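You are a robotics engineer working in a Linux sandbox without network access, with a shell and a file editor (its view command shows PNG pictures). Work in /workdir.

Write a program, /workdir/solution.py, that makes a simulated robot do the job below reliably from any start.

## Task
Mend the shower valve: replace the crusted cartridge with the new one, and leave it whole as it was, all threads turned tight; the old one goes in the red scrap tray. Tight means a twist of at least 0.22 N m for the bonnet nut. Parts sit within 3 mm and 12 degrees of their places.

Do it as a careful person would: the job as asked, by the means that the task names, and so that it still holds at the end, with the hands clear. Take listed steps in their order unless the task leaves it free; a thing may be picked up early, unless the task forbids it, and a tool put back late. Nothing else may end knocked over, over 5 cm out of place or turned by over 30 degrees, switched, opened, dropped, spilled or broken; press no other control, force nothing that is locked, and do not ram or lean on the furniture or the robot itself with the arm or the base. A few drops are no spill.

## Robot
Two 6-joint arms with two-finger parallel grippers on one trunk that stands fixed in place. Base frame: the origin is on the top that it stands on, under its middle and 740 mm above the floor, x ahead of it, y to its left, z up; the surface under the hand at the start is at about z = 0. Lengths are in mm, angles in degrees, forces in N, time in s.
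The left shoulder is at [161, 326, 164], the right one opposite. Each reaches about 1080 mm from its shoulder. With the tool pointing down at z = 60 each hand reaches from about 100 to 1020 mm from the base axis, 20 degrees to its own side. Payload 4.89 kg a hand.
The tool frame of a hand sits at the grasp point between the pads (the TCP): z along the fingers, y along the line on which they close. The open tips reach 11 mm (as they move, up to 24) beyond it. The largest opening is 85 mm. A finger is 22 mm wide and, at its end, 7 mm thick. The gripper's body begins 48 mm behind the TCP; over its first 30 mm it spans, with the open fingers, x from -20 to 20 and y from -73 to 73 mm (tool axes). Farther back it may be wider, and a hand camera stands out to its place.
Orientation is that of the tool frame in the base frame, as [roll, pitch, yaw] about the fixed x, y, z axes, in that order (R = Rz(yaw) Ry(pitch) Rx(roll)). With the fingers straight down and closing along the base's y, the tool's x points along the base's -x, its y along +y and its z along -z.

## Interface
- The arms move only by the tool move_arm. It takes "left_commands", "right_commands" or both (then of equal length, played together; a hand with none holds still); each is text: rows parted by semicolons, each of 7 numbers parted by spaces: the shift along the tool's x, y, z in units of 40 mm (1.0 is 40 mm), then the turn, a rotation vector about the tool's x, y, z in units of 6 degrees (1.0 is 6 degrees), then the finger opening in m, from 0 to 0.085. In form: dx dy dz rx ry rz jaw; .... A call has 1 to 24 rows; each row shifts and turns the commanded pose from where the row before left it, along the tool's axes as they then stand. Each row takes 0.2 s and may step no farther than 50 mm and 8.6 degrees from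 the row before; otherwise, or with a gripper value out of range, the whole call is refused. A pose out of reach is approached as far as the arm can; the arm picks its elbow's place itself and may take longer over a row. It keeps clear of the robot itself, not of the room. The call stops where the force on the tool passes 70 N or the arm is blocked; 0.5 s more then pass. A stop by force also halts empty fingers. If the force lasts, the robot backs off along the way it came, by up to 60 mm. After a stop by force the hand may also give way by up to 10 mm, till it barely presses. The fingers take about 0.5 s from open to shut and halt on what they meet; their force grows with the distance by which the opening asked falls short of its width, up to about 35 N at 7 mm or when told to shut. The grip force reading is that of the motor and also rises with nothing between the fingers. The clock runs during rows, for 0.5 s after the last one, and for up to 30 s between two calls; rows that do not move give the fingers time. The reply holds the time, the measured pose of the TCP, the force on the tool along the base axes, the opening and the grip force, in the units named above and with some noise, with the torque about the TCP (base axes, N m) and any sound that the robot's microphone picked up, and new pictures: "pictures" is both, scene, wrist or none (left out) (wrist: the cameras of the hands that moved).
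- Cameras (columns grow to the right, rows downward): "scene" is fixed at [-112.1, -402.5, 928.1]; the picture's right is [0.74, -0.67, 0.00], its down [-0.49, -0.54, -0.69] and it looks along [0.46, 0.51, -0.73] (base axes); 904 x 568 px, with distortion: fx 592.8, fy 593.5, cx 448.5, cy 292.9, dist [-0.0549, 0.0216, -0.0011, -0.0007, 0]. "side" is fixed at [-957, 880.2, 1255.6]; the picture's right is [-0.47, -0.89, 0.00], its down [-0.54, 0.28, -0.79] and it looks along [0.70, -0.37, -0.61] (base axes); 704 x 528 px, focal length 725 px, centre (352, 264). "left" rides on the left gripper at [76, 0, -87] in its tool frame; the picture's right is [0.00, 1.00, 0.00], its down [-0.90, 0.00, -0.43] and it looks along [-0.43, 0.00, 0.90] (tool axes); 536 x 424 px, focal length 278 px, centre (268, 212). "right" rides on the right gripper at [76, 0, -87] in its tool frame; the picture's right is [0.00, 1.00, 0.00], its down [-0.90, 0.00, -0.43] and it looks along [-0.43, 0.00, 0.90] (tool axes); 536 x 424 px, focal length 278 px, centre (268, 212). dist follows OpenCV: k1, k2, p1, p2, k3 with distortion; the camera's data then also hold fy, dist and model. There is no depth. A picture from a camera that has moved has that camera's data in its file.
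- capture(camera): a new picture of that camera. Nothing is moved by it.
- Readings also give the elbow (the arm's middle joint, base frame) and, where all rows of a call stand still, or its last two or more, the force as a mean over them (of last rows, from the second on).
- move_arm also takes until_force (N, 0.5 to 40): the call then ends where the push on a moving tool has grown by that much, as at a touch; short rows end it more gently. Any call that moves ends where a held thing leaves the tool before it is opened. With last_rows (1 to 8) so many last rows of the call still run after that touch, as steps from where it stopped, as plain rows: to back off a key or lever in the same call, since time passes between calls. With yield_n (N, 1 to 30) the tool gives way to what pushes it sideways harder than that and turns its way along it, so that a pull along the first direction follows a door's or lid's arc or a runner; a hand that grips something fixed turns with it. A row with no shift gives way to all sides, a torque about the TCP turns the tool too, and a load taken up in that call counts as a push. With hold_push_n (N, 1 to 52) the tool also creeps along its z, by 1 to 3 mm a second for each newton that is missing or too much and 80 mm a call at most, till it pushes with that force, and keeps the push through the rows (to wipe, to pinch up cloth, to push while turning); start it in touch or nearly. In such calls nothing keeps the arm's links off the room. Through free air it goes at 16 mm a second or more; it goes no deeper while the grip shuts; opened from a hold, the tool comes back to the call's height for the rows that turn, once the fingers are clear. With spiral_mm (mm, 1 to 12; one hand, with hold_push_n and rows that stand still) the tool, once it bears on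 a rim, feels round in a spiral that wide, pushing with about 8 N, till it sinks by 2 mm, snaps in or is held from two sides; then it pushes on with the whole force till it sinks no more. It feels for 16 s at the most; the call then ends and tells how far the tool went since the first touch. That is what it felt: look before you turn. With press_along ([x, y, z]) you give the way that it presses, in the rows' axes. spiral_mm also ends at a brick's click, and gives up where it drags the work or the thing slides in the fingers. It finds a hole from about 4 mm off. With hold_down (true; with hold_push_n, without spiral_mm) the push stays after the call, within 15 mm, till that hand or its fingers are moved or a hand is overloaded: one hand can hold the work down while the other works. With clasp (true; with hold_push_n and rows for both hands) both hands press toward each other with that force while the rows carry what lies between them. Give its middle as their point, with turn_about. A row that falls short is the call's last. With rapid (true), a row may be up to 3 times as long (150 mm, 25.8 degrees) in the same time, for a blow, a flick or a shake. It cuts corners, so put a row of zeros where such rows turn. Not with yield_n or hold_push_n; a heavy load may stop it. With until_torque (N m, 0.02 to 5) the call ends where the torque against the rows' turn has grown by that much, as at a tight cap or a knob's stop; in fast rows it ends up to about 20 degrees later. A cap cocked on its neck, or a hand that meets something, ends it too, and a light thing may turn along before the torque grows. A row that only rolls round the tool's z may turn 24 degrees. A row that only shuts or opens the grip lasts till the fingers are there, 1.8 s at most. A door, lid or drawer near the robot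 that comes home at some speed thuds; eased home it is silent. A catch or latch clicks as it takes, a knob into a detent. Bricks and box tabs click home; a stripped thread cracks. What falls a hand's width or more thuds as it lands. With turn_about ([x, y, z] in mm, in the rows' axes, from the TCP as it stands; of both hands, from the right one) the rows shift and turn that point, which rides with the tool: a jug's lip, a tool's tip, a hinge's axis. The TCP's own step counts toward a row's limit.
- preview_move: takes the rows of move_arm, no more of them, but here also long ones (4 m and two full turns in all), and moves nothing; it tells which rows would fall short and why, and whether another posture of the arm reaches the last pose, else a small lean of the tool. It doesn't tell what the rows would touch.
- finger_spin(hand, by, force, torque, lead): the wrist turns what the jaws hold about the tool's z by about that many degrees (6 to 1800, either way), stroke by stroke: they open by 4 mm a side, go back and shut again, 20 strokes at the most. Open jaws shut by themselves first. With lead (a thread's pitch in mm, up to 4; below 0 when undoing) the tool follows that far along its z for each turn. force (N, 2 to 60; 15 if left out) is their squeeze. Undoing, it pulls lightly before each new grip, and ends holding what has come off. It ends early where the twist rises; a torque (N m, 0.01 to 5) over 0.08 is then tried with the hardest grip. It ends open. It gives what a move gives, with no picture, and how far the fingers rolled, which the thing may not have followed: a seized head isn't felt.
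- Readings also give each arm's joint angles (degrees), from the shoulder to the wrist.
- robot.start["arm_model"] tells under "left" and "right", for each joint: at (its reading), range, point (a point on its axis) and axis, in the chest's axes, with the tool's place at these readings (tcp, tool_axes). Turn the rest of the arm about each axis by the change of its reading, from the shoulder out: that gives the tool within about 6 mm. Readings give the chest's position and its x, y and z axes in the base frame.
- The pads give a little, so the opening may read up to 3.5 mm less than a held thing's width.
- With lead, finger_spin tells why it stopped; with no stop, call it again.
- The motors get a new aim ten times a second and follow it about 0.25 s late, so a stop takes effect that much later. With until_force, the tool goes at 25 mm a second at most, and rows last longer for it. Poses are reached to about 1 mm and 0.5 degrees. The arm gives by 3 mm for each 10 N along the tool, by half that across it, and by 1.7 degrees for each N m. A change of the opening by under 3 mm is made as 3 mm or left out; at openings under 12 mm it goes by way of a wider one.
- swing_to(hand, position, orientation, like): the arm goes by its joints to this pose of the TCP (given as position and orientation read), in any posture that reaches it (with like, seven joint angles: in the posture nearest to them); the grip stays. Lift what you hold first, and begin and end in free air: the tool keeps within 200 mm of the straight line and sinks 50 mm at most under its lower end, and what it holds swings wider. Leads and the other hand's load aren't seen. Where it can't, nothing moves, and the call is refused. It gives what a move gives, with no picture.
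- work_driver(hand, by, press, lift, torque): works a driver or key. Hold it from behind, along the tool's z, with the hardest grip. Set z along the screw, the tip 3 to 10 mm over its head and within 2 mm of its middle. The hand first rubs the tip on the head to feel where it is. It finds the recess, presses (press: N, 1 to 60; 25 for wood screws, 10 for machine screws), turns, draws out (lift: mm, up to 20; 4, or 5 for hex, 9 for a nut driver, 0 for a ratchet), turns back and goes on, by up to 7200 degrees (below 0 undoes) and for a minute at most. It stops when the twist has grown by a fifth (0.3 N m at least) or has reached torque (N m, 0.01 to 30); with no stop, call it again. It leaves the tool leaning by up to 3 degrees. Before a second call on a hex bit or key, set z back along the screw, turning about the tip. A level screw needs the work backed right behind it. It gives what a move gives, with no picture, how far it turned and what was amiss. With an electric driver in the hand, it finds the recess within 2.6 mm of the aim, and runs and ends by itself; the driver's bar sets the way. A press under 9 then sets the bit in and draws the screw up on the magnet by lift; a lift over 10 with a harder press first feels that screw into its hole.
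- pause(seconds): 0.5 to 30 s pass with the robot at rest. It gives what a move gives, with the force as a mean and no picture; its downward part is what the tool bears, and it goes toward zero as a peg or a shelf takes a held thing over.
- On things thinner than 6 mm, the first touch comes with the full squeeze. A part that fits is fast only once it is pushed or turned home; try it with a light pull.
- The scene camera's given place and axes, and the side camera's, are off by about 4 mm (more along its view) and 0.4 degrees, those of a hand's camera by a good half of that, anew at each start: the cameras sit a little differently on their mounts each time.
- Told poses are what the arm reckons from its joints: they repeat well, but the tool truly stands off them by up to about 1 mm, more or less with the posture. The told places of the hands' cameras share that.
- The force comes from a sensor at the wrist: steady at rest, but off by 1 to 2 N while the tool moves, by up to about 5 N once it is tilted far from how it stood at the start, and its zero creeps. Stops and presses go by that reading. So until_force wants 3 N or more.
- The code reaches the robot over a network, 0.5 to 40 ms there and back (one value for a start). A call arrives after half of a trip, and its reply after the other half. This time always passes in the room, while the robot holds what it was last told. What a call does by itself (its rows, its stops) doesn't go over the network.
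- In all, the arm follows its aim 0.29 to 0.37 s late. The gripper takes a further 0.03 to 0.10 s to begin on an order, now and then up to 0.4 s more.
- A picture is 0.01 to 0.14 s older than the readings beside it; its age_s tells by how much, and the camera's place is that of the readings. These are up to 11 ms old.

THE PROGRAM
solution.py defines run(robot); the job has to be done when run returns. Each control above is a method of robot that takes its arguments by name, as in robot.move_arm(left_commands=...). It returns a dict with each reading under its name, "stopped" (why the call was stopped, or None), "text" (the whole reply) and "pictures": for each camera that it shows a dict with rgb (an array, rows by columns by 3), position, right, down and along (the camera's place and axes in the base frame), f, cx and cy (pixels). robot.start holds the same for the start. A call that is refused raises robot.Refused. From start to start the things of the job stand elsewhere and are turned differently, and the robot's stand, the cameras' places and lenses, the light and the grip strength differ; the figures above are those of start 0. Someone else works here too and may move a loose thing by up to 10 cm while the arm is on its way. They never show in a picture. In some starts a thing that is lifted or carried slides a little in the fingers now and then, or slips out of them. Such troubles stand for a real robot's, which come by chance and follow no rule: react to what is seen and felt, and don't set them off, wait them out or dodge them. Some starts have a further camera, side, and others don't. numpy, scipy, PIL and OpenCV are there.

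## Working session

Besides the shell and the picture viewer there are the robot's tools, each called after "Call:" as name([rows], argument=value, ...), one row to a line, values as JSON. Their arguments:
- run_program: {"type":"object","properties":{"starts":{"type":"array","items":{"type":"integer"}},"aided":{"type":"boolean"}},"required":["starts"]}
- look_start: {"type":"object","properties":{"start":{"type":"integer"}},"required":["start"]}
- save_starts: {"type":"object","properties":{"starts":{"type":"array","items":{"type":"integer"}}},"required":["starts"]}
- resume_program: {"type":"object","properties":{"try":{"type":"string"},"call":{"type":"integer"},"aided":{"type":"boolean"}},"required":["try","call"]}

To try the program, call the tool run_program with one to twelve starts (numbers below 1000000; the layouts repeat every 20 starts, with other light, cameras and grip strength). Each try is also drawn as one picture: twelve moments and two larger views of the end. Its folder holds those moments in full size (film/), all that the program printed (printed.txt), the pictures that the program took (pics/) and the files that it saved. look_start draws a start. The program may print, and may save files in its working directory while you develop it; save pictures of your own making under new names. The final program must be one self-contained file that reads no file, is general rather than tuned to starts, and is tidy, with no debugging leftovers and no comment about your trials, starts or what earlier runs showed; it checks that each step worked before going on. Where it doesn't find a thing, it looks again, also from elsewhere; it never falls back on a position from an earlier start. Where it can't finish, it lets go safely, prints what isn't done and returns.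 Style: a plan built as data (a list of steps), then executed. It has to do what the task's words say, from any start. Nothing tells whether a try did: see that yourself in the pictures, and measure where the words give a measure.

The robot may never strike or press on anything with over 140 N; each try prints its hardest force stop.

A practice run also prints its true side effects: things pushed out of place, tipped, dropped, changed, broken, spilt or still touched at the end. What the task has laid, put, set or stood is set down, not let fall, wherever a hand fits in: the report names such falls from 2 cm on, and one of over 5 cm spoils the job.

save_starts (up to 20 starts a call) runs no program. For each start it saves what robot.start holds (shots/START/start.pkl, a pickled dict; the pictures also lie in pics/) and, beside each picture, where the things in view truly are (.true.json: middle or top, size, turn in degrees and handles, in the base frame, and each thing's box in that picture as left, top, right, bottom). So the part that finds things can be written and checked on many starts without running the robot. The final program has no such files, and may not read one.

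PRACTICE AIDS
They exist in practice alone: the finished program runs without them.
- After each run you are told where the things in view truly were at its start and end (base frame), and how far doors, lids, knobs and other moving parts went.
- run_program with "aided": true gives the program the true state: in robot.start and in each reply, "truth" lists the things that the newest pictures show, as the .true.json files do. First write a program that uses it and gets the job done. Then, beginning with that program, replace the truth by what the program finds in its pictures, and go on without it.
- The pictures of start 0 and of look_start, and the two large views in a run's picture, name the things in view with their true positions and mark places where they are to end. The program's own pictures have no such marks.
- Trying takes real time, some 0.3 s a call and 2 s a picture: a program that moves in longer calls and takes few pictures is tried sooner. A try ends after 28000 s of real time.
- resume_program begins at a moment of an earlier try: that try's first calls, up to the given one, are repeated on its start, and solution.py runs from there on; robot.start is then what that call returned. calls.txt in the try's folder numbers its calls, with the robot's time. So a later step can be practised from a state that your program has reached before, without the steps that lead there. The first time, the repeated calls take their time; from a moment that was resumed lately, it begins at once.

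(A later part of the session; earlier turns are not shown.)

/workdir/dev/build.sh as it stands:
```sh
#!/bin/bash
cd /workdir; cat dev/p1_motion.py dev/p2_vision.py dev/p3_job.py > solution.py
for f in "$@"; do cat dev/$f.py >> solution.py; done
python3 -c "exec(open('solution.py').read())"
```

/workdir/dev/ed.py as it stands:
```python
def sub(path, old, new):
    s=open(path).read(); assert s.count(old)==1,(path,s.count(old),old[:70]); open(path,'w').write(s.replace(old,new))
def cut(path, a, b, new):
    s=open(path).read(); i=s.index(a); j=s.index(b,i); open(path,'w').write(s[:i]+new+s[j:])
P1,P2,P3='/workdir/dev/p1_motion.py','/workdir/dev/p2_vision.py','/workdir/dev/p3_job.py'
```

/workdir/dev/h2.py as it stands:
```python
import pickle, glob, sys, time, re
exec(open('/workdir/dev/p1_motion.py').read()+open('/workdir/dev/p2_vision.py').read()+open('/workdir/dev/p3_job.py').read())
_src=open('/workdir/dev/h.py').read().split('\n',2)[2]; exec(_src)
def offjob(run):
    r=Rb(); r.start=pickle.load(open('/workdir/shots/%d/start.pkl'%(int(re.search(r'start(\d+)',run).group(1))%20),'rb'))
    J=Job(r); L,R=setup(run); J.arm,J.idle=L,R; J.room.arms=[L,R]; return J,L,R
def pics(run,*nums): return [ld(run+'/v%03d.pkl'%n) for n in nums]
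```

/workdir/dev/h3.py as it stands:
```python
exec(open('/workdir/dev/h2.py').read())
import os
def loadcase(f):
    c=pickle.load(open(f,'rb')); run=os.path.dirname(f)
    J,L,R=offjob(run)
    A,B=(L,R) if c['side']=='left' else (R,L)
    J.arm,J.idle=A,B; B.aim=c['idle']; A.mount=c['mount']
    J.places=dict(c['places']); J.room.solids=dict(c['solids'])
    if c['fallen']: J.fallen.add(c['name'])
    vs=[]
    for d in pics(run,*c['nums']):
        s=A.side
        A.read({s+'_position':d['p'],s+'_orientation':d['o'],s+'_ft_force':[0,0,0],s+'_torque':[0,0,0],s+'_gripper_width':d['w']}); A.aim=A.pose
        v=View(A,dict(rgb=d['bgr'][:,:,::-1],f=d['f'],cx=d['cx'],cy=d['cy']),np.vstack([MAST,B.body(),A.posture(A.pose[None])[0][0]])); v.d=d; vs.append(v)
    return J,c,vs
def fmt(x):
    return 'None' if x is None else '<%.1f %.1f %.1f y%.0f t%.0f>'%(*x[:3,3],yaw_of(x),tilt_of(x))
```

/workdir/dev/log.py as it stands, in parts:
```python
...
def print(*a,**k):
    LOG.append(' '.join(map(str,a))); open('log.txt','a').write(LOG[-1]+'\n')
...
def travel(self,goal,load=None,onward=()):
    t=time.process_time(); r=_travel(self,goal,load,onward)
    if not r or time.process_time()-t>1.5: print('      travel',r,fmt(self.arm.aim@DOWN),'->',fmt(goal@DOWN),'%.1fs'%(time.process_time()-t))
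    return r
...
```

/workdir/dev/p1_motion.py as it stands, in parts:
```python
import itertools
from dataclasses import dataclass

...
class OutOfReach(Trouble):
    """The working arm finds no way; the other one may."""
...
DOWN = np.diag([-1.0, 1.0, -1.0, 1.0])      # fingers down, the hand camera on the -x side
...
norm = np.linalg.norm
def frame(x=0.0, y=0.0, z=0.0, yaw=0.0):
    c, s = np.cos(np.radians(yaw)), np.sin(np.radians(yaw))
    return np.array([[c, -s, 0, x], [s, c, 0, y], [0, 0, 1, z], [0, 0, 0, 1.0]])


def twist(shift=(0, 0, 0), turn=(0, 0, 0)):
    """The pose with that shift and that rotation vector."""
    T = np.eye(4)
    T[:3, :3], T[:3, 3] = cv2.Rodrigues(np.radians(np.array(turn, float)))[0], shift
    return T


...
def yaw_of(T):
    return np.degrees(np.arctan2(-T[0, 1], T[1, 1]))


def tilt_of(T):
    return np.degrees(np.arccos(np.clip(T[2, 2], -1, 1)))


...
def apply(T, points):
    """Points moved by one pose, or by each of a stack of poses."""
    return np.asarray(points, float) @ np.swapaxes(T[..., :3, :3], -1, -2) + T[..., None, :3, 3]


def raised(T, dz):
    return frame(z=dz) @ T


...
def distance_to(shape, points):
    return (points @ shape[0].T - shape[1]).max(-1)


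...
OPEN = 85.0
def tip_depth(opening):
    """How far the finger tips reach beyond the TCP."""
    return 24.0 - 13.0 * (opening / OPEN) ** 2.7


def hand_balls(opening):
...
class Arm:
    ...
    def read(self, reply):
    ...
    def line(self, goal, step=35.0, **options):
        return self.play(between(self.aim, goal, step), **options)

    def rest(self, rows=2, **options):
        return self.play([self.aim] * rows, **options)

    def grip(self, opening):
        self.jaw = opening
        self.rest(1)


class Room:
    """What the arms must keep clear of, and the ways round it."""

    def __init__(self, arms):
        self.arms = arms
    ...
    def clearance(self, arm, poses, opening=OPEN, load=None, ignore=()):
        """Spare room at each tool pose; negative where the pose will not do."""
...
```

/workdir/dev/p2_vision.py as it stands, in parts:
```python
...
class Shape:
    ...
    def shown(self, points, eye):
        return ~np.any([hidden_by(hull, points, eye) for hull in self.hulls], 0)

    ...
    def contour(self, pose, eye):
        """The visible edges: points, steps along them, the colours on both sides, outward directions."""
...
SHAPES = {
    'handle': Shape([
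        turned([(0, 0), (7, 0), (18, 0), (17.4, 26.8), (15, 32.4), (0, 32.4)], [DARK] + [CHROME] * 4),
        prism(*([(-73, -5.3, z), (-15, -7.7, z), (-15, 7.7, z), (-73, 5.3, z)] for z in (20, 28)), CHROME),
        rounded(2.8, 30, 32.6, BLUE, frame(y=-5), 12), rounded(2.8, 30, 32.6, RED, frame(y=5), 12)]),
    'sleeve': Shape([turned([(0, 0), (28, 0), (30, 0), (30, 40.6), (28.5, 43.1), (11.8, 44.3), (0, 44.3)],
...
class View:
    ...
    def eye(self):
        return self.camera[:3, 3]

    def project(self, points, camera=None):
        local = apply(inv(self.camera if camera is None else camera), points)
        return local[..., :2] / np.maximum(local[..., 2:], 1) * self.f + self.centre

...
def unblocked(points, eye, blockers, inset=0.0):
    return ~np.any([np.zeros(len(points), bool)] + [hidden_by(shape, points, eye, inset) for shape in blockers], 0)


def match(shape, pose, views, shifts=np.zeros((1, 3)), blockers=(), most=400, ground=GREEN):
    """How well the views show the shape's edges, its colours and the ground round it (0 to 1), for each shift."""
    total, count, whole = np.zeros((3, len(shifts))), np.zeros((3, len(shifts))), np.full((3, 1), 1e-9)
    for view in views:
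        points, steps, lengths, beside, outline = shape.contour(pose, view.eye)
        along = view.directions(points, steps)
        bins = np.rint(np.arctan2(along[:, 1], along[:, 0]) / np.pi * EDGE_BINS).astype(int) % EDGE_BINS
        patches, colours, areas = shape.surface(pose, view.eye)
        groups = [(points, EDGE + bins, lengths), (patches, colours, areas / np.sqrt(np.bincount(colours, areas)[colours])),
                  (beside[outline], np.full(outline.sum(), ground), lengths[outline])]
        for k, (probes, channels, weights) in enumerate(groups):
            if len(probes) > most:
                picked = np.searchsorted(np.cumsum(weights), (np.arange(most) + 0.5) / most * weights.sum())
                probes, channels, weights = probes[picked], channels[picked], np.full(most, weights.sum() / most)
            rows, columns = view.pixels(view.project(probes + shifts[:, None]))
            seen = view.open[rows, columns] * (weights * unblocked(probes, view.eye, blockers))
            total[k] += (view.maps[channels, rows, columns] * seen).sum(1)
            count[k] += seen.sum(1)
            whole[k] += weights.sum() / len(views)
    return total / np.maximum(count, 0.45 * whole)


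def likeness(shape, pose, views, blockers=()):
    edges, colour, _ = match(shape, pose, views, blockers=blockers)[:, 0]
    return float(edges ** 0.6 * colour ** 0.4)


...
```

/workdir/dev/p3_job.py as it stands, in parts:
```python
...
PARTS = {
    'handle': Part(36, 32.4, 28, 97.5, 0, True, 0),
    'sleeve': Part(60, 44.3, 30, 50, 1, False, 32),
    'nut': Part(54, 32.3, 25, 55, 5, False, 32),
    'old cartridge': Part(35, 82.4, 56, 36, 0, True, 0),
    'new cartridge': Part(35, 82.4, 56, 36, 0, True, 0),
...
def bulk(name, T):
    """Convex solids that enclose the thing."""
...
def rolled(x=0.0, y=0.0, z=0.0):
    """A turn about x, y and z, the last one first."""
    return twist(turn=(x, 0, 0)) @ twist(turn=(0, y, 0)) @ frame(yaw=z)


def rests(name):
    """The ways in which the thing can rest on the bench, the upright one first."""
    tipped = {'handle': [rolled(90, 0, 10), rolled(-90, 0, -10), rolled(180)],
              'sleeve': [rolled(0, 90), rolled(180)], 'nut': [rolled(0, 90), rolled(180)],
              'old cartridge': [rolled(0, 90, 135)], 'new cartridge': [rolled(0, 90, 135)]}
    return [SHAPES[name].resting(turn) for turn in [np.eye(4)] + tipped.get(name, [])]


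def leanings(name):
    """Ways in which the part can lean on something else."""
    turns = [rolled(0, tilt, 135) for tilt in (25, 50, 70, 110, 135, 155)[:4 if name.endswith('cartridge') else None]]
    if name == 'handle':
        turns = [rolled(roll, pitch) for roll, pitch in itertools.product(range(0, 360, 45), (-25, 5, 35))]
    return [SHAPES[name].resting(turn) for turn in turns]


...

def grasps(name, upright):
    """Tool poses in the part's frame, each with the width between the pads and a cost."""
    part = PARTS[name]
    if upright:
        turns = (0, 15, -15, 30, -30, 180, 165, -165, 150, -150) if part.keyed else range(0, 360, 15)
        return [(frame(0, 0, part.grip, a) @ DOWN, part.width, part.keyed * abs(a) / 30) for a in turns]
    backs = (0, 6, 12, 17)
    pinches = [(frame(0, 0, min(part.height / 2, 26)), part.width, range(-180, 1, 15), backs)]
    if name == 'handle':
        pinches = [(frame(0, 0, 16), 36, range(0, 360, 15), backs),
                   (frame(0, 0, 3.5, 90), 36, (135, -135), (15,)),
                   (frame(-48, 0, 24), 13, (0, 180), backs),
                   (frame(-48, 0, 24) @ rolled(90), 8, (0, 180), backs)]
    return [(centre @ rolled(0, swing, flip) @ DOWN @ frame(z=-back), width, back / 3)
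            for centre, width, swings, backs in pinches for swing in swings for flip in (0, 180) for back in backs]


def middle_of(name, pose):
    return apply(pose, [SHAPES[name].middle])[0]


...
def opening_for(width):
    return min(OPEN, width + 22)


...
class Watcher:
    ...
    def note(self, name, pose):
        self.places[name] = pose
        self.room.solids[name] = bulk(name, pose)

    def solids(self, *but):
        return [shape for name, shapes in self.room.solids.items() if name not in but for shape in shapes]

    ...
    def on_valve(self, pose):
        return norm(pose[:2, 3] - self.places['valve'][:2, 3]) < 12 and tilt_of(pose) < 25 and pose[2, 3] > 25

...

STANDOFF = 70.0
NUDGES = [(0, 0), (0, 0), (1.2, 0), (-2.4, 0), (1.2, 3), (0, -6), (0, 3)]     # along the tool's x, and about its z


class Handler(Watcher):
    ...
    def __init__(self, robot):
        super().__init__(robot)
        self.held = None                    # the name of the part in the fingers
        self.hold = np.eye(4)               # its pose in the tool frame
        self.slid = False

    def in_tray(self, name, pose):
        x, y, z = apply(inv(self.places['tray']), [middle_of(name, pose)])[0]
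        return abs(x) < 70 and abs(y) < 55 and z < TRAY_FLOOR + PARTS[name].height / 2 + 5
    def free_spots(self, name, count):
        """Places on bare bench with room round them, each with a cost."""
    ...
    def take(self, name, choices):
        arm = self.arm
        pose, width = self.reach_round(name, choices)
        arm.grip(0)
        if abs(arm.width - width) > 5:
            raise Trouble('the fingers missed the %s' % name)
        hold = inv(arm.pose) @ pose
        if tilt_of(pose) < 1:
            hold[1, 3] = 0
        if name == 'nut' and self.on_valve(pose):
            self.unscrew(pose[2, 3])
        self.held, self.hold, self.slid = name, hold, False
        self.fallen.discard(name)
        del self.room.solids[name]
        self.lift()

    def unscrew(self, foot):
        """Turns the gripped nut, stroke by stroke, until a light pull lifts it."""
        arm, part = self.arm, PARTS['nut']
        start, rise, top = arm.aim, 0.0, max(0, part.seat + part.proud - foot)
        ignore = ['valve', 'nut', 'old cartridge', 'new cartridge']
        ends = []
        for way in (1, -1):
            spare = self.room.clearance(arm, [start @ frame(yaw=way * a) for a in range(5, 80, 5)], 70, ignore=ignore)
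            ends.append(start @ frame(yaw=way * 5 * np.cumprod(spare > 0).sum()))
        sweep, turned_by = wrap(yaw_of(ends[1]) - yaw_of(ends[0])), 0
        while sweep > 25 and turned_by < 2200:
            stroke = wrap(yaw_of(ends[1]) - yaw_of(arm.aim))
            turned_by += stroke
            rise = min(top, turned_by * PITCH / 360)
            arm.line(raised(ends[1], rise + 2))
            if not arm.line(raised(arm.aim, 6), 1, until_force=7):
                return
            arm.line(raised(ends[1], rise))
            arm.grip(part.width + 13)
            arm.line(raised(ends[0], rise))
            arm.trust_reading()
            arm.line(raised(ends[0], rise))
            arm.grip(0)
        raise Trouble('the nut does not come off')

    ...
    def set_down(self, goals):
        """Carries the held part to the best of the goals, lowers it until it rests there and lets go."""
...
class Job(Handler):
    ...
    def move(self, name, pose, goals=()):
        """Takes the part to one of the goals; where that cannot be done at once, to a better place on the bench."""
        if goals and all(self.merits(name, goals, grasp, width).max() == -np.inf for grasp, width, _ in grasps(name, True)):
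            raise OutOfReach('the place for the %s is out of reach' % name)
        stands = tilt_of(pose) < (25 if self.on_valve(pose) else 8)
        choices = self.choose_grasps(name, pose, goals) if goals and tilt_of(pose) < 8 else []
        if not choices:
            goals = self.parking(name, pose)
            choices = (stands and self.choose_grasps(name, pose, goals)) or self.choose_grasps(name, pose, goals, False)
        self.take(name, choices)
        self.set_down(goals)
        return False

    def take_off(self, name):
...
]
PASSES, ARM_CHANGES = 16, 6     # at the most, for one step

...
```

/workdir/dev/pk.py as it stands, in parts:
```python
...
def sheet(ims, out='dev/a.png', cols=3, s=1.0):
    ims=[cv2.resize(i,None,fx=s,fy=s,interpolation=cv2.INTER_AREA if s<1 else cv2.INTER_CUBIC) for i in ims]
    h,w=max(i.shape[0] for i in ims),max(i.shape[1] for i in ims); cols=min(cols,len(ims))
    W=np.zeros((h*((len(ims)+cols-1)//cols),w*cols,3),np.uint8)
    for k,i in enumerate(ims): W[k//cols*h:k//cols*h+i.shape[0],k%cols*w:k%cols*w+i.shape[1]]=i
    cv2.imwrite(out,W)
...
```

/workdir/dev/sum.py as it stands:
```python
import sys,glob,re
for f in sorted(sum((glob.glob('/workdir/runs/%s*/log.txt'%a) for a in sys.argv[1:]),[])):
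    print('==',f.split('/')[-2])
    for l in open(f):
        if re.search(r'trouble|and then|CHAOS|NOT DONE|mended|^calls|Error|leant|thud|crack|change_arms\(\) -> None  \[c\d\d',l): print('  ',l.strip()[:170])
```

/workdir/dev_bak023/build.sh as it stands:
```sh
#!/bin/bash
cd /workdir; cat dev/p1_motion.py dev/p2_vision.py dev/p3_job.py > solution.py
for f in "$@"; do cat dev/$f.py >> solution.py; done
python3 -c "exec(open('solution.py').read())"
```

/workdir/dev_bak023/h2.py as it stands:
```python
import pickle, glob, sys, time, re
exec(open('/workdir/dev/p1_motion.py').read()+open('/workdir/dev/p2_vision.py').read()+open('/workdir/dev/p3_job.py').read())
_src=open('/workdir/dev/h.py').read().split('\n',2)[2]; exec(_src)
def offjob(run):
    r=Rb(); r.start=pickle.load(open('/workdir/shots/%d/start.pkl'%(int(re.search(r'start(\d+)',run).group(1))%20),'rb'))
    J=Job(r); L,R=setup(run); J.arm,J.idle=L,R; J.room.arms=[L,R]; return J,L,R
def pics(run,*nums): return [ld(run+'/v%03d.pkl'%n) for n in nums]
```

```bash
cd /workdir && sed -n '206,211p' runs/031_start11/calls.txt | cut -c1-330; echo; sed -n '344,349p' runs/031_start10/calls.txt | cut -c1-330; ls runs/031_start11 | grep -v pkl; cat > /tmp/t.py <<'EOF'
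exec(open('/workdir/dev/h3.py').read())
ims=[]
for n in (103,105):
    J,c,vs=loadcase('/workdir/runs/031_start10/case%03d.pkl'%n)
    s,p=c['result']; print(s,fmt(p),match(SHAPES['handle'],p,vs,blockers=J.solids('handle')).ravel())
    for v in vs:
        im=v.d['bgr'].copy()
        P=SHAPES['handle'].contour(p,v.eye)[0]; ok=unblocked(P,v.eye,J.solids('handle'))
        for u,o in zip(v.project(P),ok): cv2.circle(im,tuple(int(x) for x in u),1,(255,0,255) if o else (0,255,255),-1)
        ims.append(im)
sheet(ims,cols=2)
EOF
python3 /tmp/t.py
```

```text
206 408.4 s move_arm
207 409.3 s move_arm
208 410.2 s move_arm
209 412.1 s move_arm
210 413.6 s move_arm
211 415.8 s move_arm

344 650.2 s finger_spin
345 651.3 s move_arm
346 652.2 s move_arm
347 653.9 s move_arm
348 655.0 s move_arm
349 657.0 s move_arm
calls.txt
film
film.png
log.txt
pics
printed.txt
solution.py
0.8591600172152892 <335.8 97.6 76.7 y-84 t140> [0.94 0.81 0.  ]
0.9656139801282302 <218.0 210.5 61.8 y148 t131> [0.99 1.   0.  ]
```

View /workdir/dev/a.png

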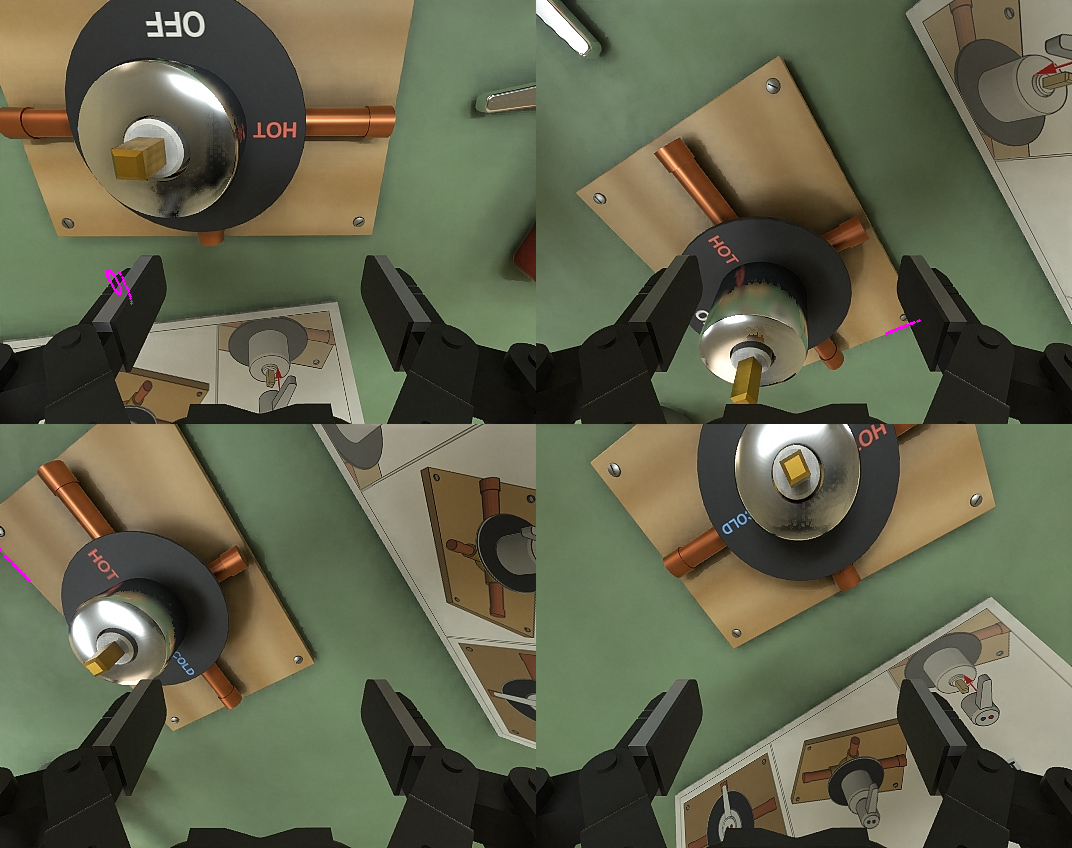

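```bash
cd /workdir && cat > solution.py <<'EOF'
def run(robot):
    def show(t,r): print(t,r['stopped'],[r['left_'+k] for k in ('position','ft_force','torque','gripper_width','gripper_force')])
    show('start',robot.start)
    for k in range(2):
        r=robot.move_arm(left_commands='0 0 0 0 0 0 0'); show('shut',r)
        if k==0: print(r['text'])
        show('rest',robot.move_arm(left_commands='0 0 0 0 0 0 0;0 0 0 0 0 0 0'))
        show('open',robot.move_arm(left_commands='0 0 0 0 0 0 0.076'))
    for w in (.06,.057,0):
        show(str(w),robot.move_arm(left_commands='0 0 0 0 0 0 %f'%w))
EOF
```

```text
(no output)
```

Call:
resume_program(try="031_start11", call=208)

```text
start 11: the program ran to its end; ended at 422 s after 9 calls; force stops 1, the hardest at 70 N; side effects: shower nut is still touched; picture: runs/032_start11/film.png
truly, at the start (base frame, mm): new cartridge middle [317.0, -188.0, 41.0], turned 99.0 degrees; lever handle middle [282.0, 40.0, 113.0], turned -90.0 degrees; trim sleeve middle [310.0, 40.0, 72.0], turned -90.0 degrees; red scrap tray top [258.0, 350.0, 4.0], turned -122.0 degrees; leaflet middle [561.0, -45.0, 133.0], turned -108.0 degrees; green coil middle [510.0, 580.0, 14.0], turned -173.0 degrees
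truly, at the end (base frame, mm): new cartridge middle [317.0, -188.0, 41.0], turned 99.0 degrees; lever handle middle [462.0, 294.0, 16.0], turned -90.0 degrees; bonnet nut middle [310.0, 40.0, 71.0], turned -90.0 degrees; trim sleeve middle [201.0, -183.0, 22.0], turned -90.0 degrees; crusted cartridge middle [308.0, 40.0, 77.0], turned -90.0 degrees; red scrap tray top [258.0, 350.0, 4.0], turned -122.0 degrees; leaflet middle [561.0, -45.0, 133.0], turned -108.0 degrees; scrap tray middle [258.0, 350.0, 15.0], turned -122.0 degrees
start stopped in row 1 (left hand): the force on the tool passed its limit at 70 N (the readings are from after the stop); the commanded pose is now the measured one [[309.6, 39.5, 80.4], [1.4, -2.1, -2.3], [0.02, -0.33, -0.12], 52.0, 37.7]
shut None [[309.5, 39.5, 80.5], [-1.8, 2.8, 1.8], [-0.68, -0.32, -0.07], 52.0, 38.1]
time: 411.9
left_position: [309.5, 39.5, 80.5]
left_orientation: [179.9, 0.2, -165.0]
left_ft_force: [-1.8, 2.8, 1.8]
left_mean force: [-0.57, 0.66, 2.29]
left_torque: [-0.68, -0.32, -0.07]
left_gripper_width: 52.0
left_gripper_force: 38.1
left_joint angles: [39.8, 6.1, 0.0, 126.2, 132.4, 90.2, 54.7]
left_elbow: [89.9, 386.0, 586.8]
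right_position: [99.4, -191.0, 680.6]
right_orientation: [179.9, 0.2, -135.0]
right_ft_force: [0.4, 0.2, 0.1]
right_mean force: [0.25, 0.19, 0.15]
right_torque: [-0.02, 0.06, 0.02]
right_gripper_width: 85.2
right_gripper_force: 0.1
right_joint angles: [44.7, -13.3, 0.0, 41.7, 28.5, 89.9, -0.3]
right_elbow: [-13.9, -484.0, 578.1]
left joints allow a turn about the tool's z of: [230.0, -120.0]
chest position: [0.0, -0.1, 164.0]
chest axes: [[1.0, 0.0, 0.0], [0.0, 1.0, 0.0], [0.0, 0.0, 1.0]]
stops so far: 1, the hardest at 70 N
rest None [[309.5, 39.5, 80.5], [-0.7, 2.1, 1.0], [-0.89, -0.37, -0.1], 52.0, 37.7]
open None [[309.5, 39.5, 80.4], [-0.5, 0.8, 1.1], [-0.12, -0.05, -0.02], 76.8, 0.1]
shut None [[309.6, 39.5, 80.6], [0.9, 0.8, 0.8], [-0.87, -0.36, -0.14], 52.0, 37.5]
rest None [[309.6, 39.5, 80.6], [1.4, -1.1, 1.0], [0.09, -0.06, -0.06], 52.0, 37.7]
open None [[309.6, 39.5, 80.6], [-0.5, 0.7, 0.9], [-0.12, -0.03, -0.03], 76.8, 0.2]
0.06 None [[309.6, 39.5, 80.6], [0.0, 0.7, 0.8], [-0.12, 0.02, -0.02], 60.8, 0.1]
0.057 None [[309.6, 39.5, 80.6], [-0.3, 0.6, 0.6], [-0.11, -0.02, -0.02], 57.6, 0.0]
0 None [[309.6, 39.5, 80.6], [1.1, -1.0, 0.7], [-0.27, -0.32, -0.14], 52.0, 37.5]
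```

```bash
cd /workdir && cat > solution.py <<'EOF'
import numpy as np
def run(robot):
    rng=np.random.default_rng(0)
    def mv(*r): return robot.move_arm(left_commands=' '.join('%f'%v for v in r))
    for mode in ([0],[.058,0],[.051],[.058,.051]):
        n=0; T=[]
        for k in range(40):
            dy=rng.uniform(-.8,.8)/40; rz=rng.uniform(-1.2,1.2)
            mv(0,dy,0,0,0,rz,.076)
            for w in mode:
                r=mv(0,0,0,0,0,0,w); n+=bool(r['stopped'])
            T.append([np.linalg.norm(r['left_torque']),abs(r['left_torque'][2]),np.linalg.norm(r['left_ft_force']),r['left_gripper_force']])
            mv(0,0,0,0,0,0,.076); mv(0,-dy,0,0,0,-rz,.076)
        print(mode,n,np.mean(T,0).round(2),np.max(T,0),r['left_position'])
EOF
```

```text
(no output)
```

Call:
resume_program(try="031_start11", call=207)

```text
start 11: the program ran to its end; ended at 1212 s after 720 calls; force stops 0; side effects: none; picture: runs/033_start11/film.png
truly, at the start (base frame, mm): new cartridge middle [317.0, -188.0, 41.0], turned 99.0 degrees; lever handle middle [282.0, 40.0, 113.0], turned -90.0 degrees; trim sleeve middle [310.0, 40.0, 72.0], turned -90.0 degrees; red scrap tray top [258.0, 350.0, 4.0], turned -122.0 degrees; leaflet middle [561.0, -45.0, 133.0], turned -108.0 degrees; green coil middle [510.0, 580.0, 14.0], turned -173.0 degrees
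truly, at the end (base frame, mm): new cartridge middle [317.0, -188.0, 41.0], turned 99.0 degrees; lever handle middle [462.0, 294.0, 16.0], turned -90.0 degrees; bonnet nut middle [310.0, 40.0, 71.0], turned -94.0 degrees; trim sleeve middle [201.0, -183.0, 22.0], turned -90.0 degrees; crusted cartridge middle [308.0, 40.0, 77.0], turned -90.0 degrees; red scrap tray top [258.0, 350.0, 4.0], turned -122.0 degrees; leaflet middle [561.0, -45.0, 133.0], turned -108.0 degrees; scrap tray middle [258.0, 350.0, 15.0], turned -122.0 degrees
[0] 0 [ 0.48  0.08  3.97 37.39] [ 0.93962759  0.15        8.89381808 38.2       ] [310.1, 39.8, 81.1]
[0.058, 0] 0 [ 0.53  0.15  3.75 37.49] [ 0.96488341  0.27        8.73269718 38.3       ] [309.9, 39.7, 80.4]
[0.051] 0 [ 0.2   0.06  3.28 16.99] [ 0.49122296  0.21        8.0386566  18.5       ] [310.5, 39.7, 79.6]
[0.058, 0.051] 0 [ 0.3   0.07  2.62 16.77] [ 0.5870264   0.17        7.29794492 18.9       ] [310.8, 39.6, 80.0]
```

```bash
cd /workdir && cat > /tmp/e.py <<'EOF'
exec(open('/workdir/dev/ed.py').read())
sub(P1,"import itertools\n","import functools\nimport itertools\n")
sub(P1,'''        self.jaw = opening
        self.rest(1)
''','''        self.jaw = opening
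        self.rest(1)

    def shut(self, width):
        """Shuts the fingers gently, from close by, on something of that width."""
        self.grip(width + 6)
        self.grip(0)
''')
sub(P2,'''    return total / np.maximum(count, 0.45 * whole)
''','''    whole[0] = max(whole[0, 0], 2 * norm(np.ptp(shape.corners, axis=0)))     # a few edges prove nothing
    return total / np.maximum(count, 0.45 * whole)
''')
cut(P3,"def grasps(name","def middle_of",'''@functools.cache
def grasps(name, upright):
    """Tool poses in the part's frame, each with the width between the pads and a cost."""
    part = PARTS[name]
    if upright:
        turns = (0, 15, -15, 30, -30, 180, 165, -165, 150, -150) if part.keyed else range(0, 360, 15)
        return [(frame(0, 0, part.grip, a) @ DOWN, part.width, part.keyed * abs(a) / 30) for a in turns]
    backs = (0, 6, 12, 17)
    pinches = [(frame(0, 0, min(part.height / 2, 26)), part.width, range(-180, 1, 15), backs)]
    if name == 'handle':        # the head across, by its foot or endwise; the lever either way
        pinches = [(frame(0, 0, 16), 36, range(0, 360, 15), backs), (frame(0, 0, 3.5, 90), 36, (135, -135), (15,)),
                   (frame(0, 0, 16) @ rolled(90), 32, range(0, 360, 15), backs)]
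        pinches += [(frame(x, 0, 24) @ rolled(roll), width, (-25, 0, 25, 155, 180, 205), backs[:3])
                    for x in (-34, -48, -62) for roll, width in ((0, 13), (90, 8))]
    found = []
    for centre, width, swings, backs in pinches:
        balls = hand_balls(opening_for(width))
        for swing, flip, back in itertools.product(swings, (0, 180), backs):
            grasp = centre @ rolled(0, swing, flip) @ DOWN @ frame(z=-back)
            if min((distance_to(shape, apply(grasp, balls[:, :3])) - balls[:, 3]).min() for shape in bulk(name, np.eye(4))) > -3:
                found.append((grasp, width, back / 3 + abs(centre[0, 3]) / 15))
    return found


''')
sub(P3,"return min(OPEN, width + 22)","return min(OPEN, width + 17)")
sub(P3,'''        arm.grip(0)
        if abs(arm.width - width) > 5:''','''        arm.shut(width)
        if abs(arm.width - width) > 5:''')
sub(P3,'''            arm.line(raised(ends[0], rise))
            arm.grip(0)
''','''            arm.line(raised(ends[0], rise))
            arm.shut(part.width)
''')
sub(P3,'''        arm.grip(0)
        tight =''','''        arm.shut(PARTS['nut'].width)
        tight =''')
sub(P3,'''    def unscrew(self, foot):''','''    def drag(self, name, pose):
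        """Presses on the part with the shut finger tips and draws it towards the open."""
        arm, shape, middle = self.arm, SHAPES[name], middle_of(name, pose)
        points, things = apply(pose, shape.faces[:, :3]), self.solids(name) + self.room.walls
        upper = (shape.faces[:, 3:6] @ pose[2, :3] > 0.85) & shape.shown(shape.faces[:, :3], 1e4 * pose[2, :3])
        tops = points[upper][::1 + upper.sum() // 20]
        tools = np.array([frame(*top + (0, 0, tip_depth(0)), yaw) @ DOWN for top in tops for yaw in range(0, 360, 30)])
        _, spot = next(self.free_spots(name, 1))

        def crowding(shift):
            swept = np.vstack([points[::20] + share * shift for share in (0.3, 0.6, 1)])
            return sum(np.exp(-distance_to(thing, swept) / 12).mean() for thing in things) + norm(middle + shift - spot) / 4000

        for shift in sorted((DRAG * frame(yaw=a)[:3, 0] for a in range(0, 360, 20)), key=crowding)[:4 * upper.any()]:
            spare = np.min([self.room.clearance(arm, twist(step) @ tools, 0, ignore=[name])
                            for step in (0 * shift, shift / 2, shift)], 0)
            costs = norm(tools[:, :2, 3] - (middle - 0.1 * shift)[:2], axis=1) - 2 * np.minimum(spare, 8)
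            for tool in [tools[k] for k in np.argsort(costs) if spare[k] > 0][:3]:
                arm.grip(0)
                if self.travel(raised(tool, 40), onward=[tool, twist(shift) @ tool]):
                    if arm.line(frame(*tool[:2, 3], points[:, 2].min() + tip_depth(0) + 5, yaw_of(tool)) @ DOWN, 5, until_force=7):
                        arm.line(twist(shift) @ arm.aim, 5, until_force=20)
                    self.fallen.add(name)
                    self.note(name, twist(arm.aim[:3, 3] - tool[:3, 3]) @ raised(pose, tool[2, 3] - arm.aim[2, 3]))
                    arm.line(raised(arm.aim, STANDOFF))
                    return
        raise OutOfReach('no way to the %s' % name)

    def unscrew(self, foot):''')
sub(P3,"STANDOFF = 70.0\n","STANDOFF = 70.0\nDRAG = 45.0\n")
sub(P3,'''        self.slid = False

    def in_tray''','''        self.slid = False
        self.hemmed_in = set()              # parts round which an arm has found no room for its fingers

    def in_tray''')
sub(P3,'''        self.take(name, choices)
        self.set_down(goals)
        return False
''','''        if not choices and not self.on_valve(pose):
            if name in self.hemmed_in:
                self.hemmed_in.remove(name)
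                self.drag(name, pose)
                return False
            self.hemmed_in.add(name)
        self.take(name, choices)
        self.set_down(goals)
        return False
''')
sub(P3,'''        self.fallen.discard(name)
        del self.room.solids[name]''','''        self.fallen.discard(name)
        self.hemmed_in.discard(name)
        del self.room.solids[name]''')
sub(P3,"PASSES, ARM_CHANGES = 16, 6 ","PASSES, ARM_CHANGES = 24, 8 ")
EOF
python3 /tmp/e.py && echo "trace(Handler,'drag',lambda s,a,r:fmt(s.places[a[0]])+' F %s'%s.arm.force)" >> dev/log.py && dev/build.sh spy log chaos c1 && cat > /tmp/t.py <<'EOF'
exec(open('/workdir/dev/h3.py').read())
for n in PARTS: print(n,len(grasps(n,False)))
for n in (103,105):
    J,c,vs=loadcase('/workdir/runs/031_start10/case%03d.pkl'%n)
    s,p=c['result']; print(s,fmt(p),likeness(SHAPES['handle'],p,vs,blockers=J.solids('handle')))
worst={}
for f in sorted(glob.glob('/workdir/runs/031_start1[01]/case*.pkl')+glob.glob('/workdir/runs/030_start4/case*.pkl')):
    J,c,vs=loadcase(f); s,p=c['result']
    if s>.7 and len(vs)<4:
        l=likeness(SHAPES[c['name']],p,vs,J.solids(c['name']))
        if abs(l-s)>.035: print(f[-22:],c['name'],'%.2f %.2f'%(s,l),fmt(p))
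EOF
python3 /tmp/t.py
```

```text
handle 548
sleeve 104
nut 104
old cartridge 94
new cartridge 94
0.8591600172152892 <335.8 97.6 76.7 y-84 t140> 0.4818724864324609
0.9656139801282302 <218.0 210.5 61.8 y148 t131> 0.6634847371320457
31_start10/case103.pkl handle 0.86 0.48 <335.8 97.6 76.7 y-84 t140>
31_start10/case105.pkl handle 0.97 0.66 <218.0 210.5 61.8 y148 t131>
31_start11/case022.pkl handle 0.87 0.54 <471.3 3.2 12.6 y-39 t39>
31_start11/case024.pkl handle 0.96 0.69 <384.8 91.2 74.8 y-180 t141>
```

```bash
cd /workdir && cut -c1-200 runs/031_start11/log.txt | sed -n '/CHAOS drop handle off/,+14p'; cat > /tmp/t.py <<'EOF'
exec(open('/workdir/dev/h3.py').read())
for n in PARTS:
    sh=SHAPES[n]; print(n,'diag %.0f'%norm(np.ptp(sh.corners,axis=0)))
    for rest in rests(n)+leanings(n):
        W=[sh.contour(rest,frame(yaw=a)[:3,0]*76+(0,0,200))[2].sum() for a in range(0,360,45)]
        print('   t%3.0f %3.0f-%3.0f'%(tilt_of(rest),min(W),max(W)),end=';')
    print()
EOF
python3 /tmp/t.py
```

```text
  CHAOS drop handle off <339.7 90.6 152.3 y2 t24>
  trouble: the held thing left the tool
    let_go() -> None  [c75 v20 0.0s] 
    recognise(handle, [339.74  90.64   0.  ], [2]) -> (0.87, <471.3 3.2 12.6 y-39 t39>)  [c81 v22 12.6s] v22
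    recognise(handle, [471.31   3.23  12.55], [2]) -> (0.96, <384.8 91.2 74.8 y-180 t141>)  [c87 v24 37.5s] v24
    map_bench([4], handle) -> [1]  [c99 v28 0.3s] ([(621, 709)], [-790.0, -736.0])
    recognise(handle, [621.18 709.18   0.  ], [2]) -> (0.63, <523.1 589.6 10.9 y-80 t39>)  [c105 v30 16.4s] v30
    recognise(handle, [523.1  589.61  10.93], [2]) -> (0.69, <624.7 747.9 19.3 y116 t89>)  [c111 v32 12.0s] v32
    map_bench([7], handle) -> [1]  [c133 v39 0.6s] ([(49, 82)], [-798.0, -736.0])
    recognise(handle, [49.54 82.77  0.  ], [2]) -> (0.90, <50.6 55.7 17.5 y-137 t88>)  [c139 v41 4.0s] v41
    locate(handle) -> <50.6 55.7 17.5 y-137 t88>  [c139 v41 85.5s] mid [48.99 87.31 12.9 ] TRUE [49.0, 89.0, 13.0] y-147.0 t90
    choose_grasps(handle, <50.6 55.7 17.5 y-137 t88>, [540], False) -> [1]  [c139 v41 0.2s] tool <42.0 110.7 26.0 y-56 t11> w8
    lower(3.00, 5) -> True  [c155 v45 0.0s] at <491.6 296.2 8.5 y0 t30> F [ 0.8 -1.  -3.3]
    recognise(handle, [491.49 295.8    9.  ], [2]) -> (0.94, <490.2 293.1 0.6 y-1 t0>)  [c164 v48 1.1s] v48
    locate(handle) -> <490.2 293.2 0.0 y-1 t0>  [c164 v48 1.3s] mid [462.71 293.63  16.3 ] TRUE [462.0, 294.0, 16.0] y0.0 t0
handle diag 103
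   t  0 229-238;   t 90 137-190;   t 90 137-190;   t180 253-272;   t 25 168-244;   t  5 223-238;   t 35  39-236;   t 50  42-219;   t 45  43-225;   t 55  56-180;   t 90 167-191;   t 90 153-189;   t 90 148-189;   t130  47-271;   t135  36-272;   t125  49-169;   t155 216-282;   t175 241-275;   t145  34-274;   t130  47-271;   t135  36-272;   t125  49-169;   t 90 167-191;   t 90 153-189;   t 90 148-189;   t 50  42-219;   t 45  43-225;   t 55  56-180;
sleeve diag 96
   t  0 241-241;   t 90  69- 84;   t180 348-348;   t 25 148-254;   t 50  74-185;   t 70  84-101;   t110  51- 78;   t135  10-351;   t155 294-365;
nut diag 83
   t  0 326-328;   t 90 177-317;   t180 341-343;   t 25 295-326;   t 50 258-327;   t 70 177-299;   t110 177-328;   t135 312-343;   t155 312-341;
old cartridge diag 97
   t  0 233-255;   t 90 263-318;   t 25 189-265;   t 50 233-284;   t 70 238-298;   t110 278-312;
new cartridge diag 97
   t  0 290-312;   t 90 330-378;   t 25 236-329;   t 50 291-351;   t 70 299-362;   t110 318-369;
```

```bash
cd /workdir && cat > /tmp/e.py <<'EOF'
exec(open('/workdir/dev/ed.py').read())
sub(P2,'''    whole[0] = max(whole[0, 0], 2 * norm(np.ptp(shape.corners, axis=0)))     # a few edges prove nothing
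    return total / np.maximum(count, 0.45 * whole)
''','''    few_edges = 0.7 * norm(np.ptp(shape.corners, axis=0)) * min(len(views), 2)      # so few prove nothing
    return total / np.maximum(count, np.maximum(0.45 * whole, [[few_edges], [0], [0]]))
''')
EOF
python3 /tmp/e.py && dev/build.sh spy log chaos c1 && cat > /tmp/t.py <<'EOF'
exec(open('/workdir/dev/h3.py').read())
for f in sorted(glob.glob('/workdir/runs/031_start*/case*.pkl')+glob.glob('/workdir/runs/030_start4/case*.pkl')):
    J,c,vs=loadcase(f); s,p=c['result']
    if s>.6 and len(vs)<4:
        l=likeness(SHAPES[c['name']],p,vs,J.solids(c['name']))
        if abs(l-s)>.035: print(f[-22:],c['name'],'%.2f %.2f'%(s,l),fmt(p))
EOF
python3 /tmp/t.py
```

```text
31_start10/case103.pkl handle 0.86 0.37 <335.8 97.6 76.7 y-84 t140>
31_start10/case105.pkl handle 0.97 0.51 <218.0 210.5 61.8 y148 t131>
31_start11/case022.pkl handle 0.87 0.42 <471.3 3.2 12.6 y-39 t39>
31_start11/case024.pkl handle 0.96 0.53 <384.8 91.2 74.8 y-180 t141>
31_start11/case030.pkl handle 0.63 0.34 <523.1 589.6 10.9 y-80 t39>
31_start11/case032.pkl handle 0.69 0.46 <624.7 747.9 19.3 y116 t89>
031_start8/case028.pkl handle 0.87 0.50 <341.4 72.2 63.1 y-15 t42>
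031_start8/case048.pkl handle 0.82 0.46 <337.2 70.9 63.1 y-16 t42>
031_start8/case050.pkl handle 0.88 0.76 <461.7 205.8 31.4 y-96 t130>
031_start8/case067.pkl handle 0.86 0.49 <342.3 72.4 63.5 y-15 t42>
```

Call:
run_program(starts=[8,9], aided=true)

```text
start 8: the program ran to its end; ended at 2170 s after 1211 calls; force stops 0; side effects: none; picture: runs/034_start8/film.png
truly, at the start (base frame, mm): new cartridge middle [280.0, -104.0, 41.0], turned -131.0 degrees; lever handle middle [282.0, 140.0, 113.0], turned -90.0 degrees; trim sleeve middle [310.0, 140.0, 72.0], turned -90.0 degrees; red scrap tray top [254.0, 418.0, 4.0], turned -98.0 degrees; scrap tray middle [254.0, 418.0, 15.0], turned -98.0 degrees; green coil middle [510.0, 680.0, 14.0], turned -173.0 degrees; leaflet middle [586.0, 234.0, 133.0], turned -106.0 degrees
truly, at the end (base frame, mm): new cartridge middle [308.0, 140.0, 77.0], turned -90.0 degrees; lever handle middle [314.0, -80.0, 13.0], turned 180.0 degrees; trim sleeve middle [310.0, 140.0, 72.0], turned -90.0 degrees; crusted cartridge middle [253.0, 419.0, 45.0], turned -159.0 degrees; red scrap tray top [254.0, 418.0, 4.0], turned -98.0 degrees; leaflet middle [586.0, 234.0, 133.0], turned -106.0 degrees
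NOT DONE: put the handle back | calls 1211 time 2170.1 cpu 620 | troubles 3

start 9: the program ran to its end; ended at 1683 s after 944 calls; force stops 0; side effects: none; picture: runs/034_start9/film.png
truly, at the start (base frame, mm): new cartridge middle [157.0, -318.0, 41.0], turned -45.0 degrees; lever handle middle [282.0, -110.0, 113.0], turned -90.0 degrees; trim sleeve middle [310.0, -110.0, 72.0], turned -90.0 degrees; red scrap tray top [201.0, 170.0, 4.0], turned -78.0 degrees; leaflet middle [554.0, -196.0, 133.0], turned -100.0 degrees
truly, at the end (base frame, mm): lever handle middle [281.0, -109.0, 114.0], turned -91.0 degrees; trim sleeve middle [310.0, -110.0, 72.0], turned -91.0 degrees; crusted cartridge middle [203.0, 171.0, 45.0], turned 131.0 degrees; red scrap tray top [201.0, 170.0, 4.0], turned -78.0 degrees; leaflet middle [554.0, -196.0, 133.0], turned -100.0 degrees
the valve is mended | calls 944 time 1683.0 cpu 425 | troubles 3
```

```bash
cd /workdir && python3 dev/sum.py 034
```

```text
== 034_start8
   CHAOS plan {np.str_('handle on'), np.str_('handle off')}
   CHAOS drop handle off <390.6 -6.4 71.7 y2 t22>
   trouble: the held thing left the tool
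   trouble: no way to set the old cartridge down
   change_arms() -> None  [c368 v50 0.0s]
   [574 868s move_arm] heard: thud
   CHAOS drop handle on <337.2 108.0 170.4 y9 t38>
   trouble: the held thing left the tool
   NOT DONE: put the handle back
   calls 1211 time 2170.1 cpu 620
== 034_start9
   CHAOS plan {np.str_('handle on'), np.str_('handle off')}
   [79 125s move_arm] heard: thud
   CHAOS drop handle off <340.5 -189.7 153.2 y2 t27>
   trouble: the held thing left the tool
   trouble: stopped in row 7 (left hand): the held thing left the tool; the commanded pose is now the measured one
   [895 1609s move_arm] heard: thud
   CHAOS drop handle on <325.8 -78.7 135.8 y1 t0>
   trouble: the held thing left the tool
   the valve is mended
   calls 944 time 1683.0 cpu 425
```

```bash
cd /workdir; cut -c1-190 runs/034_start8/log.txt | sed -n '/CHAOS drop handle off/,+22p'; echo ...; grep -B12 "no way to set the old" runs/034_start8/log.txt | cut -c1-190; echo ...; cut -c1-190 runs/034_start8/log.txt | sed -n '/CHAOS drop handle on/,+26p'
```

```text
  CHAOS drop handle off <390.6 -6.4 71.7 y2 t22>
  trouble: the held thing left the tool
    let_go() -> None  [c75 v20 0.0s] 
    recognise(handle, [390.98  -6.06   0.  ], [2]) -> (0.93, <376.9 -16.5 0.6 y12 t0>)  [c81 v22 1.1s] v22
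    recognise(new cartridge, [ 281.59 -104.58    0.  ], [2]) -> (0.85, <281.7 -104.7 0.8 y-41 t1>)  [c81 v22 0.0s] v22
    locate(handle) -> <376.9 -16.4 0.0 y12 t0>  [c81 v22 1.4s] mid [349.97 -21.97  16.3 ] TRUE [349.0, -22.0, 16.0] y11.0 t0
take the sleeve off
    recognise(sleeve, [309.83 140.34  50.  ], [2]) -> (0.97, <310.1 140.2 50.8 y-0 t0>)  [c87 v24 0.0s] v24
    locate(sleeve) -> <309.8 140.3 50.0 y0 t0>  [c87 v24 0.2s] mid [309.83 140.34  72.15] TRUE [310.0, 140.0, 72.0] y0.0 t0
    choose_grasps(sleeve, <309.8 140.3 50.0 y0 t0>, [60]) -> [22]  [c87 v24 1.3s] tool <309.8 140.3 80.0 y0 t0> w60
   [96 156s move_arm] heard: pop
    lower(-6.00, 5) -> True  [c103 v28 0.0s] at <423.6 359.8 -0.4 y0 t0> F [0.6 0.2 1.3]
    recognise(sleeve, [424. 360.   0.], [2]) -> (0.98, <423.3 359.7 0.6 y0 t1>)  [c112 v31 0.0s] v31
    locate(sleeve) -> <423.8 360.1 0.0 y0 t0>  [c112 v31 0.3s] mid [423.82 360.09  22.15] TRUE [424.0, 360.0, 22.0] y0.0 t0
unscrew the bonnet nut
    recognise(nut, [309.83 140.34  55.  ], [2]) -> (0.87, <310.4 140.2 55.7 y1 t0>)  [c119 v33 0.0s] v33
    locate(nut) -> <309.8 140.3 55.0 y0 t0>  [c119 v33 0.3s] mid [309.83 140.34  71.15] TRUE [310.0, 140.0, 71.0] y0.0 t0
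    choose_grasps(nut, <309.8 140.3 55.0 y0 t0>, [60]) -> [22]  [c119 v33 1.3s] tool <309.8 140.3 80.0 y-165 t0> w54
    unscrew(55.00) -> None  [c217 v35 0.2s] 
    lower(-6.00, 5) -> True  [c226 v37 0.0s] at <496.6 -56.1 -0.6 y-0 t0> F [0.4 0.1 1. ]
    recognise(nut, [496. -56.   0.], [2]) -> (0.91, <496.4 -56.0 0.6 y1 t1>)  [c236 v40 0.0s] v40
    locate(nut) -> <496.5 -56.0 0.0 y0 t0>  [c236 v40 0.5s] mid [496.54 -56.03  16.15] TRUE [497.0, -56.0, 16.0] y20.0 t0
put the crusted cartridge in the scrap tray
...
put the crusted cartridge in the scrap tray
    recognise(tray, [253.39 416.75   0.  ], [2]) -> (0.86, <254.4 416.6 -3.0 y172 t1>)  [c243 v42 0.0s] v42
    locate(tray) -> <253.6 417.7 -0.0 y172 t0>  [c243 v42 0.4s] mid [253.64 417.71  15.  ] TRUE [254.0, 418.0, 4.0] y-8.0 tNone
    recognise(old cartridge, [309.83 140.34  36.  ], [2]) -> (0.91, <310.0 140.2 36.8 y0 t0>)  [c249 v44 0.0s] v44
    locate(old cartridge) -> <309.8 140.3 36.0 y0 t0>  [c249 v44 0.2s] mid [308.08 140.34  77.2 ] TRUE [308.0, 140.0, 77.0] y0.0 t0
    choose_grasps(old cartridge, <309.8 140.3 36.0 y0 t0>, [180]) -> [8]  [c249 v44 1.2s] tool <309.8 140.3 92.0 y0 t0> w35
      travel False <309.8 140.3 138.0 y0 t0> -> <273.6 414.5 77.7 y-39 t0> 1.0s
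      travel False <309.8 140.3 138.0 y0 t0> -> <273.3 415.0 77.7 y141 t0> 1.0s
      travel False <309.8 140.3 138.0 y0 t0> -> <273.2 414.9 77.7 y171 t0> 1.1s
      travel False <309.8 140.3 138.0 y0 t0> -> <273.1 414.8 77.7 y-159 t0> 1.1s
      travel False <309.8 140.3 138.0 y0 t0> -> <273.4 415.1 77.7 y111 t0> 0.9s
      travel False <309.8 140.3 138.0 y0 t0> -> <273.4 414.5 77.7 y-69 t0> 0.9s
  trouble: no way to set the old cartridge down
...
  CHAOS drop handle on <337.2 108.0 170.4 y9 t38>
  trouble: the held thing left the tool
    let_go() -> None  [c579 v100 0.0s] 
    recognise(handle, [337.23 107.98   0.  ], [2]) -> (0.70, <480.9 149.2 49.1 y-73 t125>)  [c585 v102 48.4s] v102
    recognise(handle, [480.89 149.18  49.08], [2]) -> (0.66, <399.3 111.3 67.7 y-71 t85>)  [c591 v104 46.7s] v104
    map_bench([4], handle) -> [1]  [c603 v108 0.4s] ([(255, -196)], [-790.0, -648.0])
    recognise(handle, [ 255.71 -196.57    0.  ], [2]) -> (0.85, <272.2 -208.8 30.5 y141 t177>)  [c609 v110 3.7s] v110
    locate(handle) -> <272.2 -208.8 30.5 y141 t177>  [c609 v110 100.1s] mid [ 249.89 -191.58   15.32] TRUE [250.0, -191.0, 16.0] y142.0 t180
    choose_grasps(handle, <272.2 -208.8 30.5 y141 t177>, [648], False) -> [22]  [c609 v110 2.5s] tool <279.2 -200.5 37.2 y51 t47> w36
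      held 0.22 0.61 moved [-10.76   0.32  10.94] tilt 7.0 w 35.6 v114 <339.8 -96.6 39.9 y-91 t90>
    lower(12.00, 5) -> True  [c625 v114 0.0s] at <339.4 -96.8 16.3 y-91 t90> F [ 1.7 -0.1 -0.4]
      held 0.54 0.58 moved [-17.39  -0.15  19.52] tilt 13.5 w 35.6 v115 <339.4 -96.8 16.3 y-91 t90>
    recognise(handle, [339.08 -96.31  18.  ], [2]) -> (0.89, <339.7 -114.8 17.5 y-92 t90>)  [c634 v117 3.1s] v117
    locate(handle) -> <339.7 -114.8 17.5 y-92 t90>  [c634 v117 3.3s] mid [313.56 -97.13  12.83] TRUE [312.0, -97.0, 13.0] y-93.0 t90
    choose_grasps(handle, <339.7 -114.8 17.5 y-92 t90>, [540], False) -> [30]  [c634 v117 4.5s] tool <341.6 -99.0 29.6 y-3 t5> w32
    lower(12.00, 5) -> True  [c650 v121 0.0s] at <340.0 -96.4 17.8 y-90 t90> F [0.1 0.5 1. ]
    recognise(handle, [339.08 -96.31  18.  ], [2]) -> (0.87, <339.7 -96.3 16.2 y-75 t87>)  [c659 v124 0.0s] v124
    locate(handle) -> <339.7 -96.3 16.2 y-75 t87>  [c659 v124 0.2s] mid [312.53 -79.89  12.39] TRUE [311.0, -81.0, 13.0] y-90.0 t90
    choose_grasps(handle, <339.7 -96.3 16.2 y-75 t87>, [540], False) -> [30]  [c659 v124 4.3s] tool <340.8 -80.9 28.9 y-180 t6> w32
      held 0.64 0.69 moved [-10.63  -0.01  10.91] tilt 0.2 w 32.0 v127 <339.5 -96.6 39.8 y-75 t87>
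      held 0.67 0.72 moved [-4.78  0.57  1.04] tilt 1.3 w 32.0 v128 <328.4 -95.9 39.6 y-58 t87>
      held 0.65 0.62 moved [ 4.66 -0.17 -3.59] tilt 1.1 w 32.0 v129 <339.3 -96.6 40.4 y-90 t90>
    lower(12.00, 5) -> False  [c678 v129 0.0s] at <339.6 -96.3 11.5 y-90 t90> F [ 0.  -0.6 -0.5]
      held 0.56 0.63 moved [-4.6   0.24  2.78] tilt 3.3 w 32.0 v130 <339.6 -96.3 11.7 y-90 t90>
    recognise(handle, [339.08 -96.31  18.  ], [2]) -> (0.86, <350.1 -100.8 17.9 y-90 t90>)  [c688 v132 2.9s] v132
    locate(handle) -> <350.1 -100.8 17.9 y-90 t90>  [c688 v132 3.0s] mid [322.84 -84.77  13.1 ] TRUE [322.0, -84.0, 13.0] y-91.0 t90
    choose_grasps(handle, <350.1 -100.8 17.9 y-90 t90>, [540], False) -> [31]  [c688 v132 4.3s] tool <350.9 -84.8 29.9 y-179 t5> w32
```

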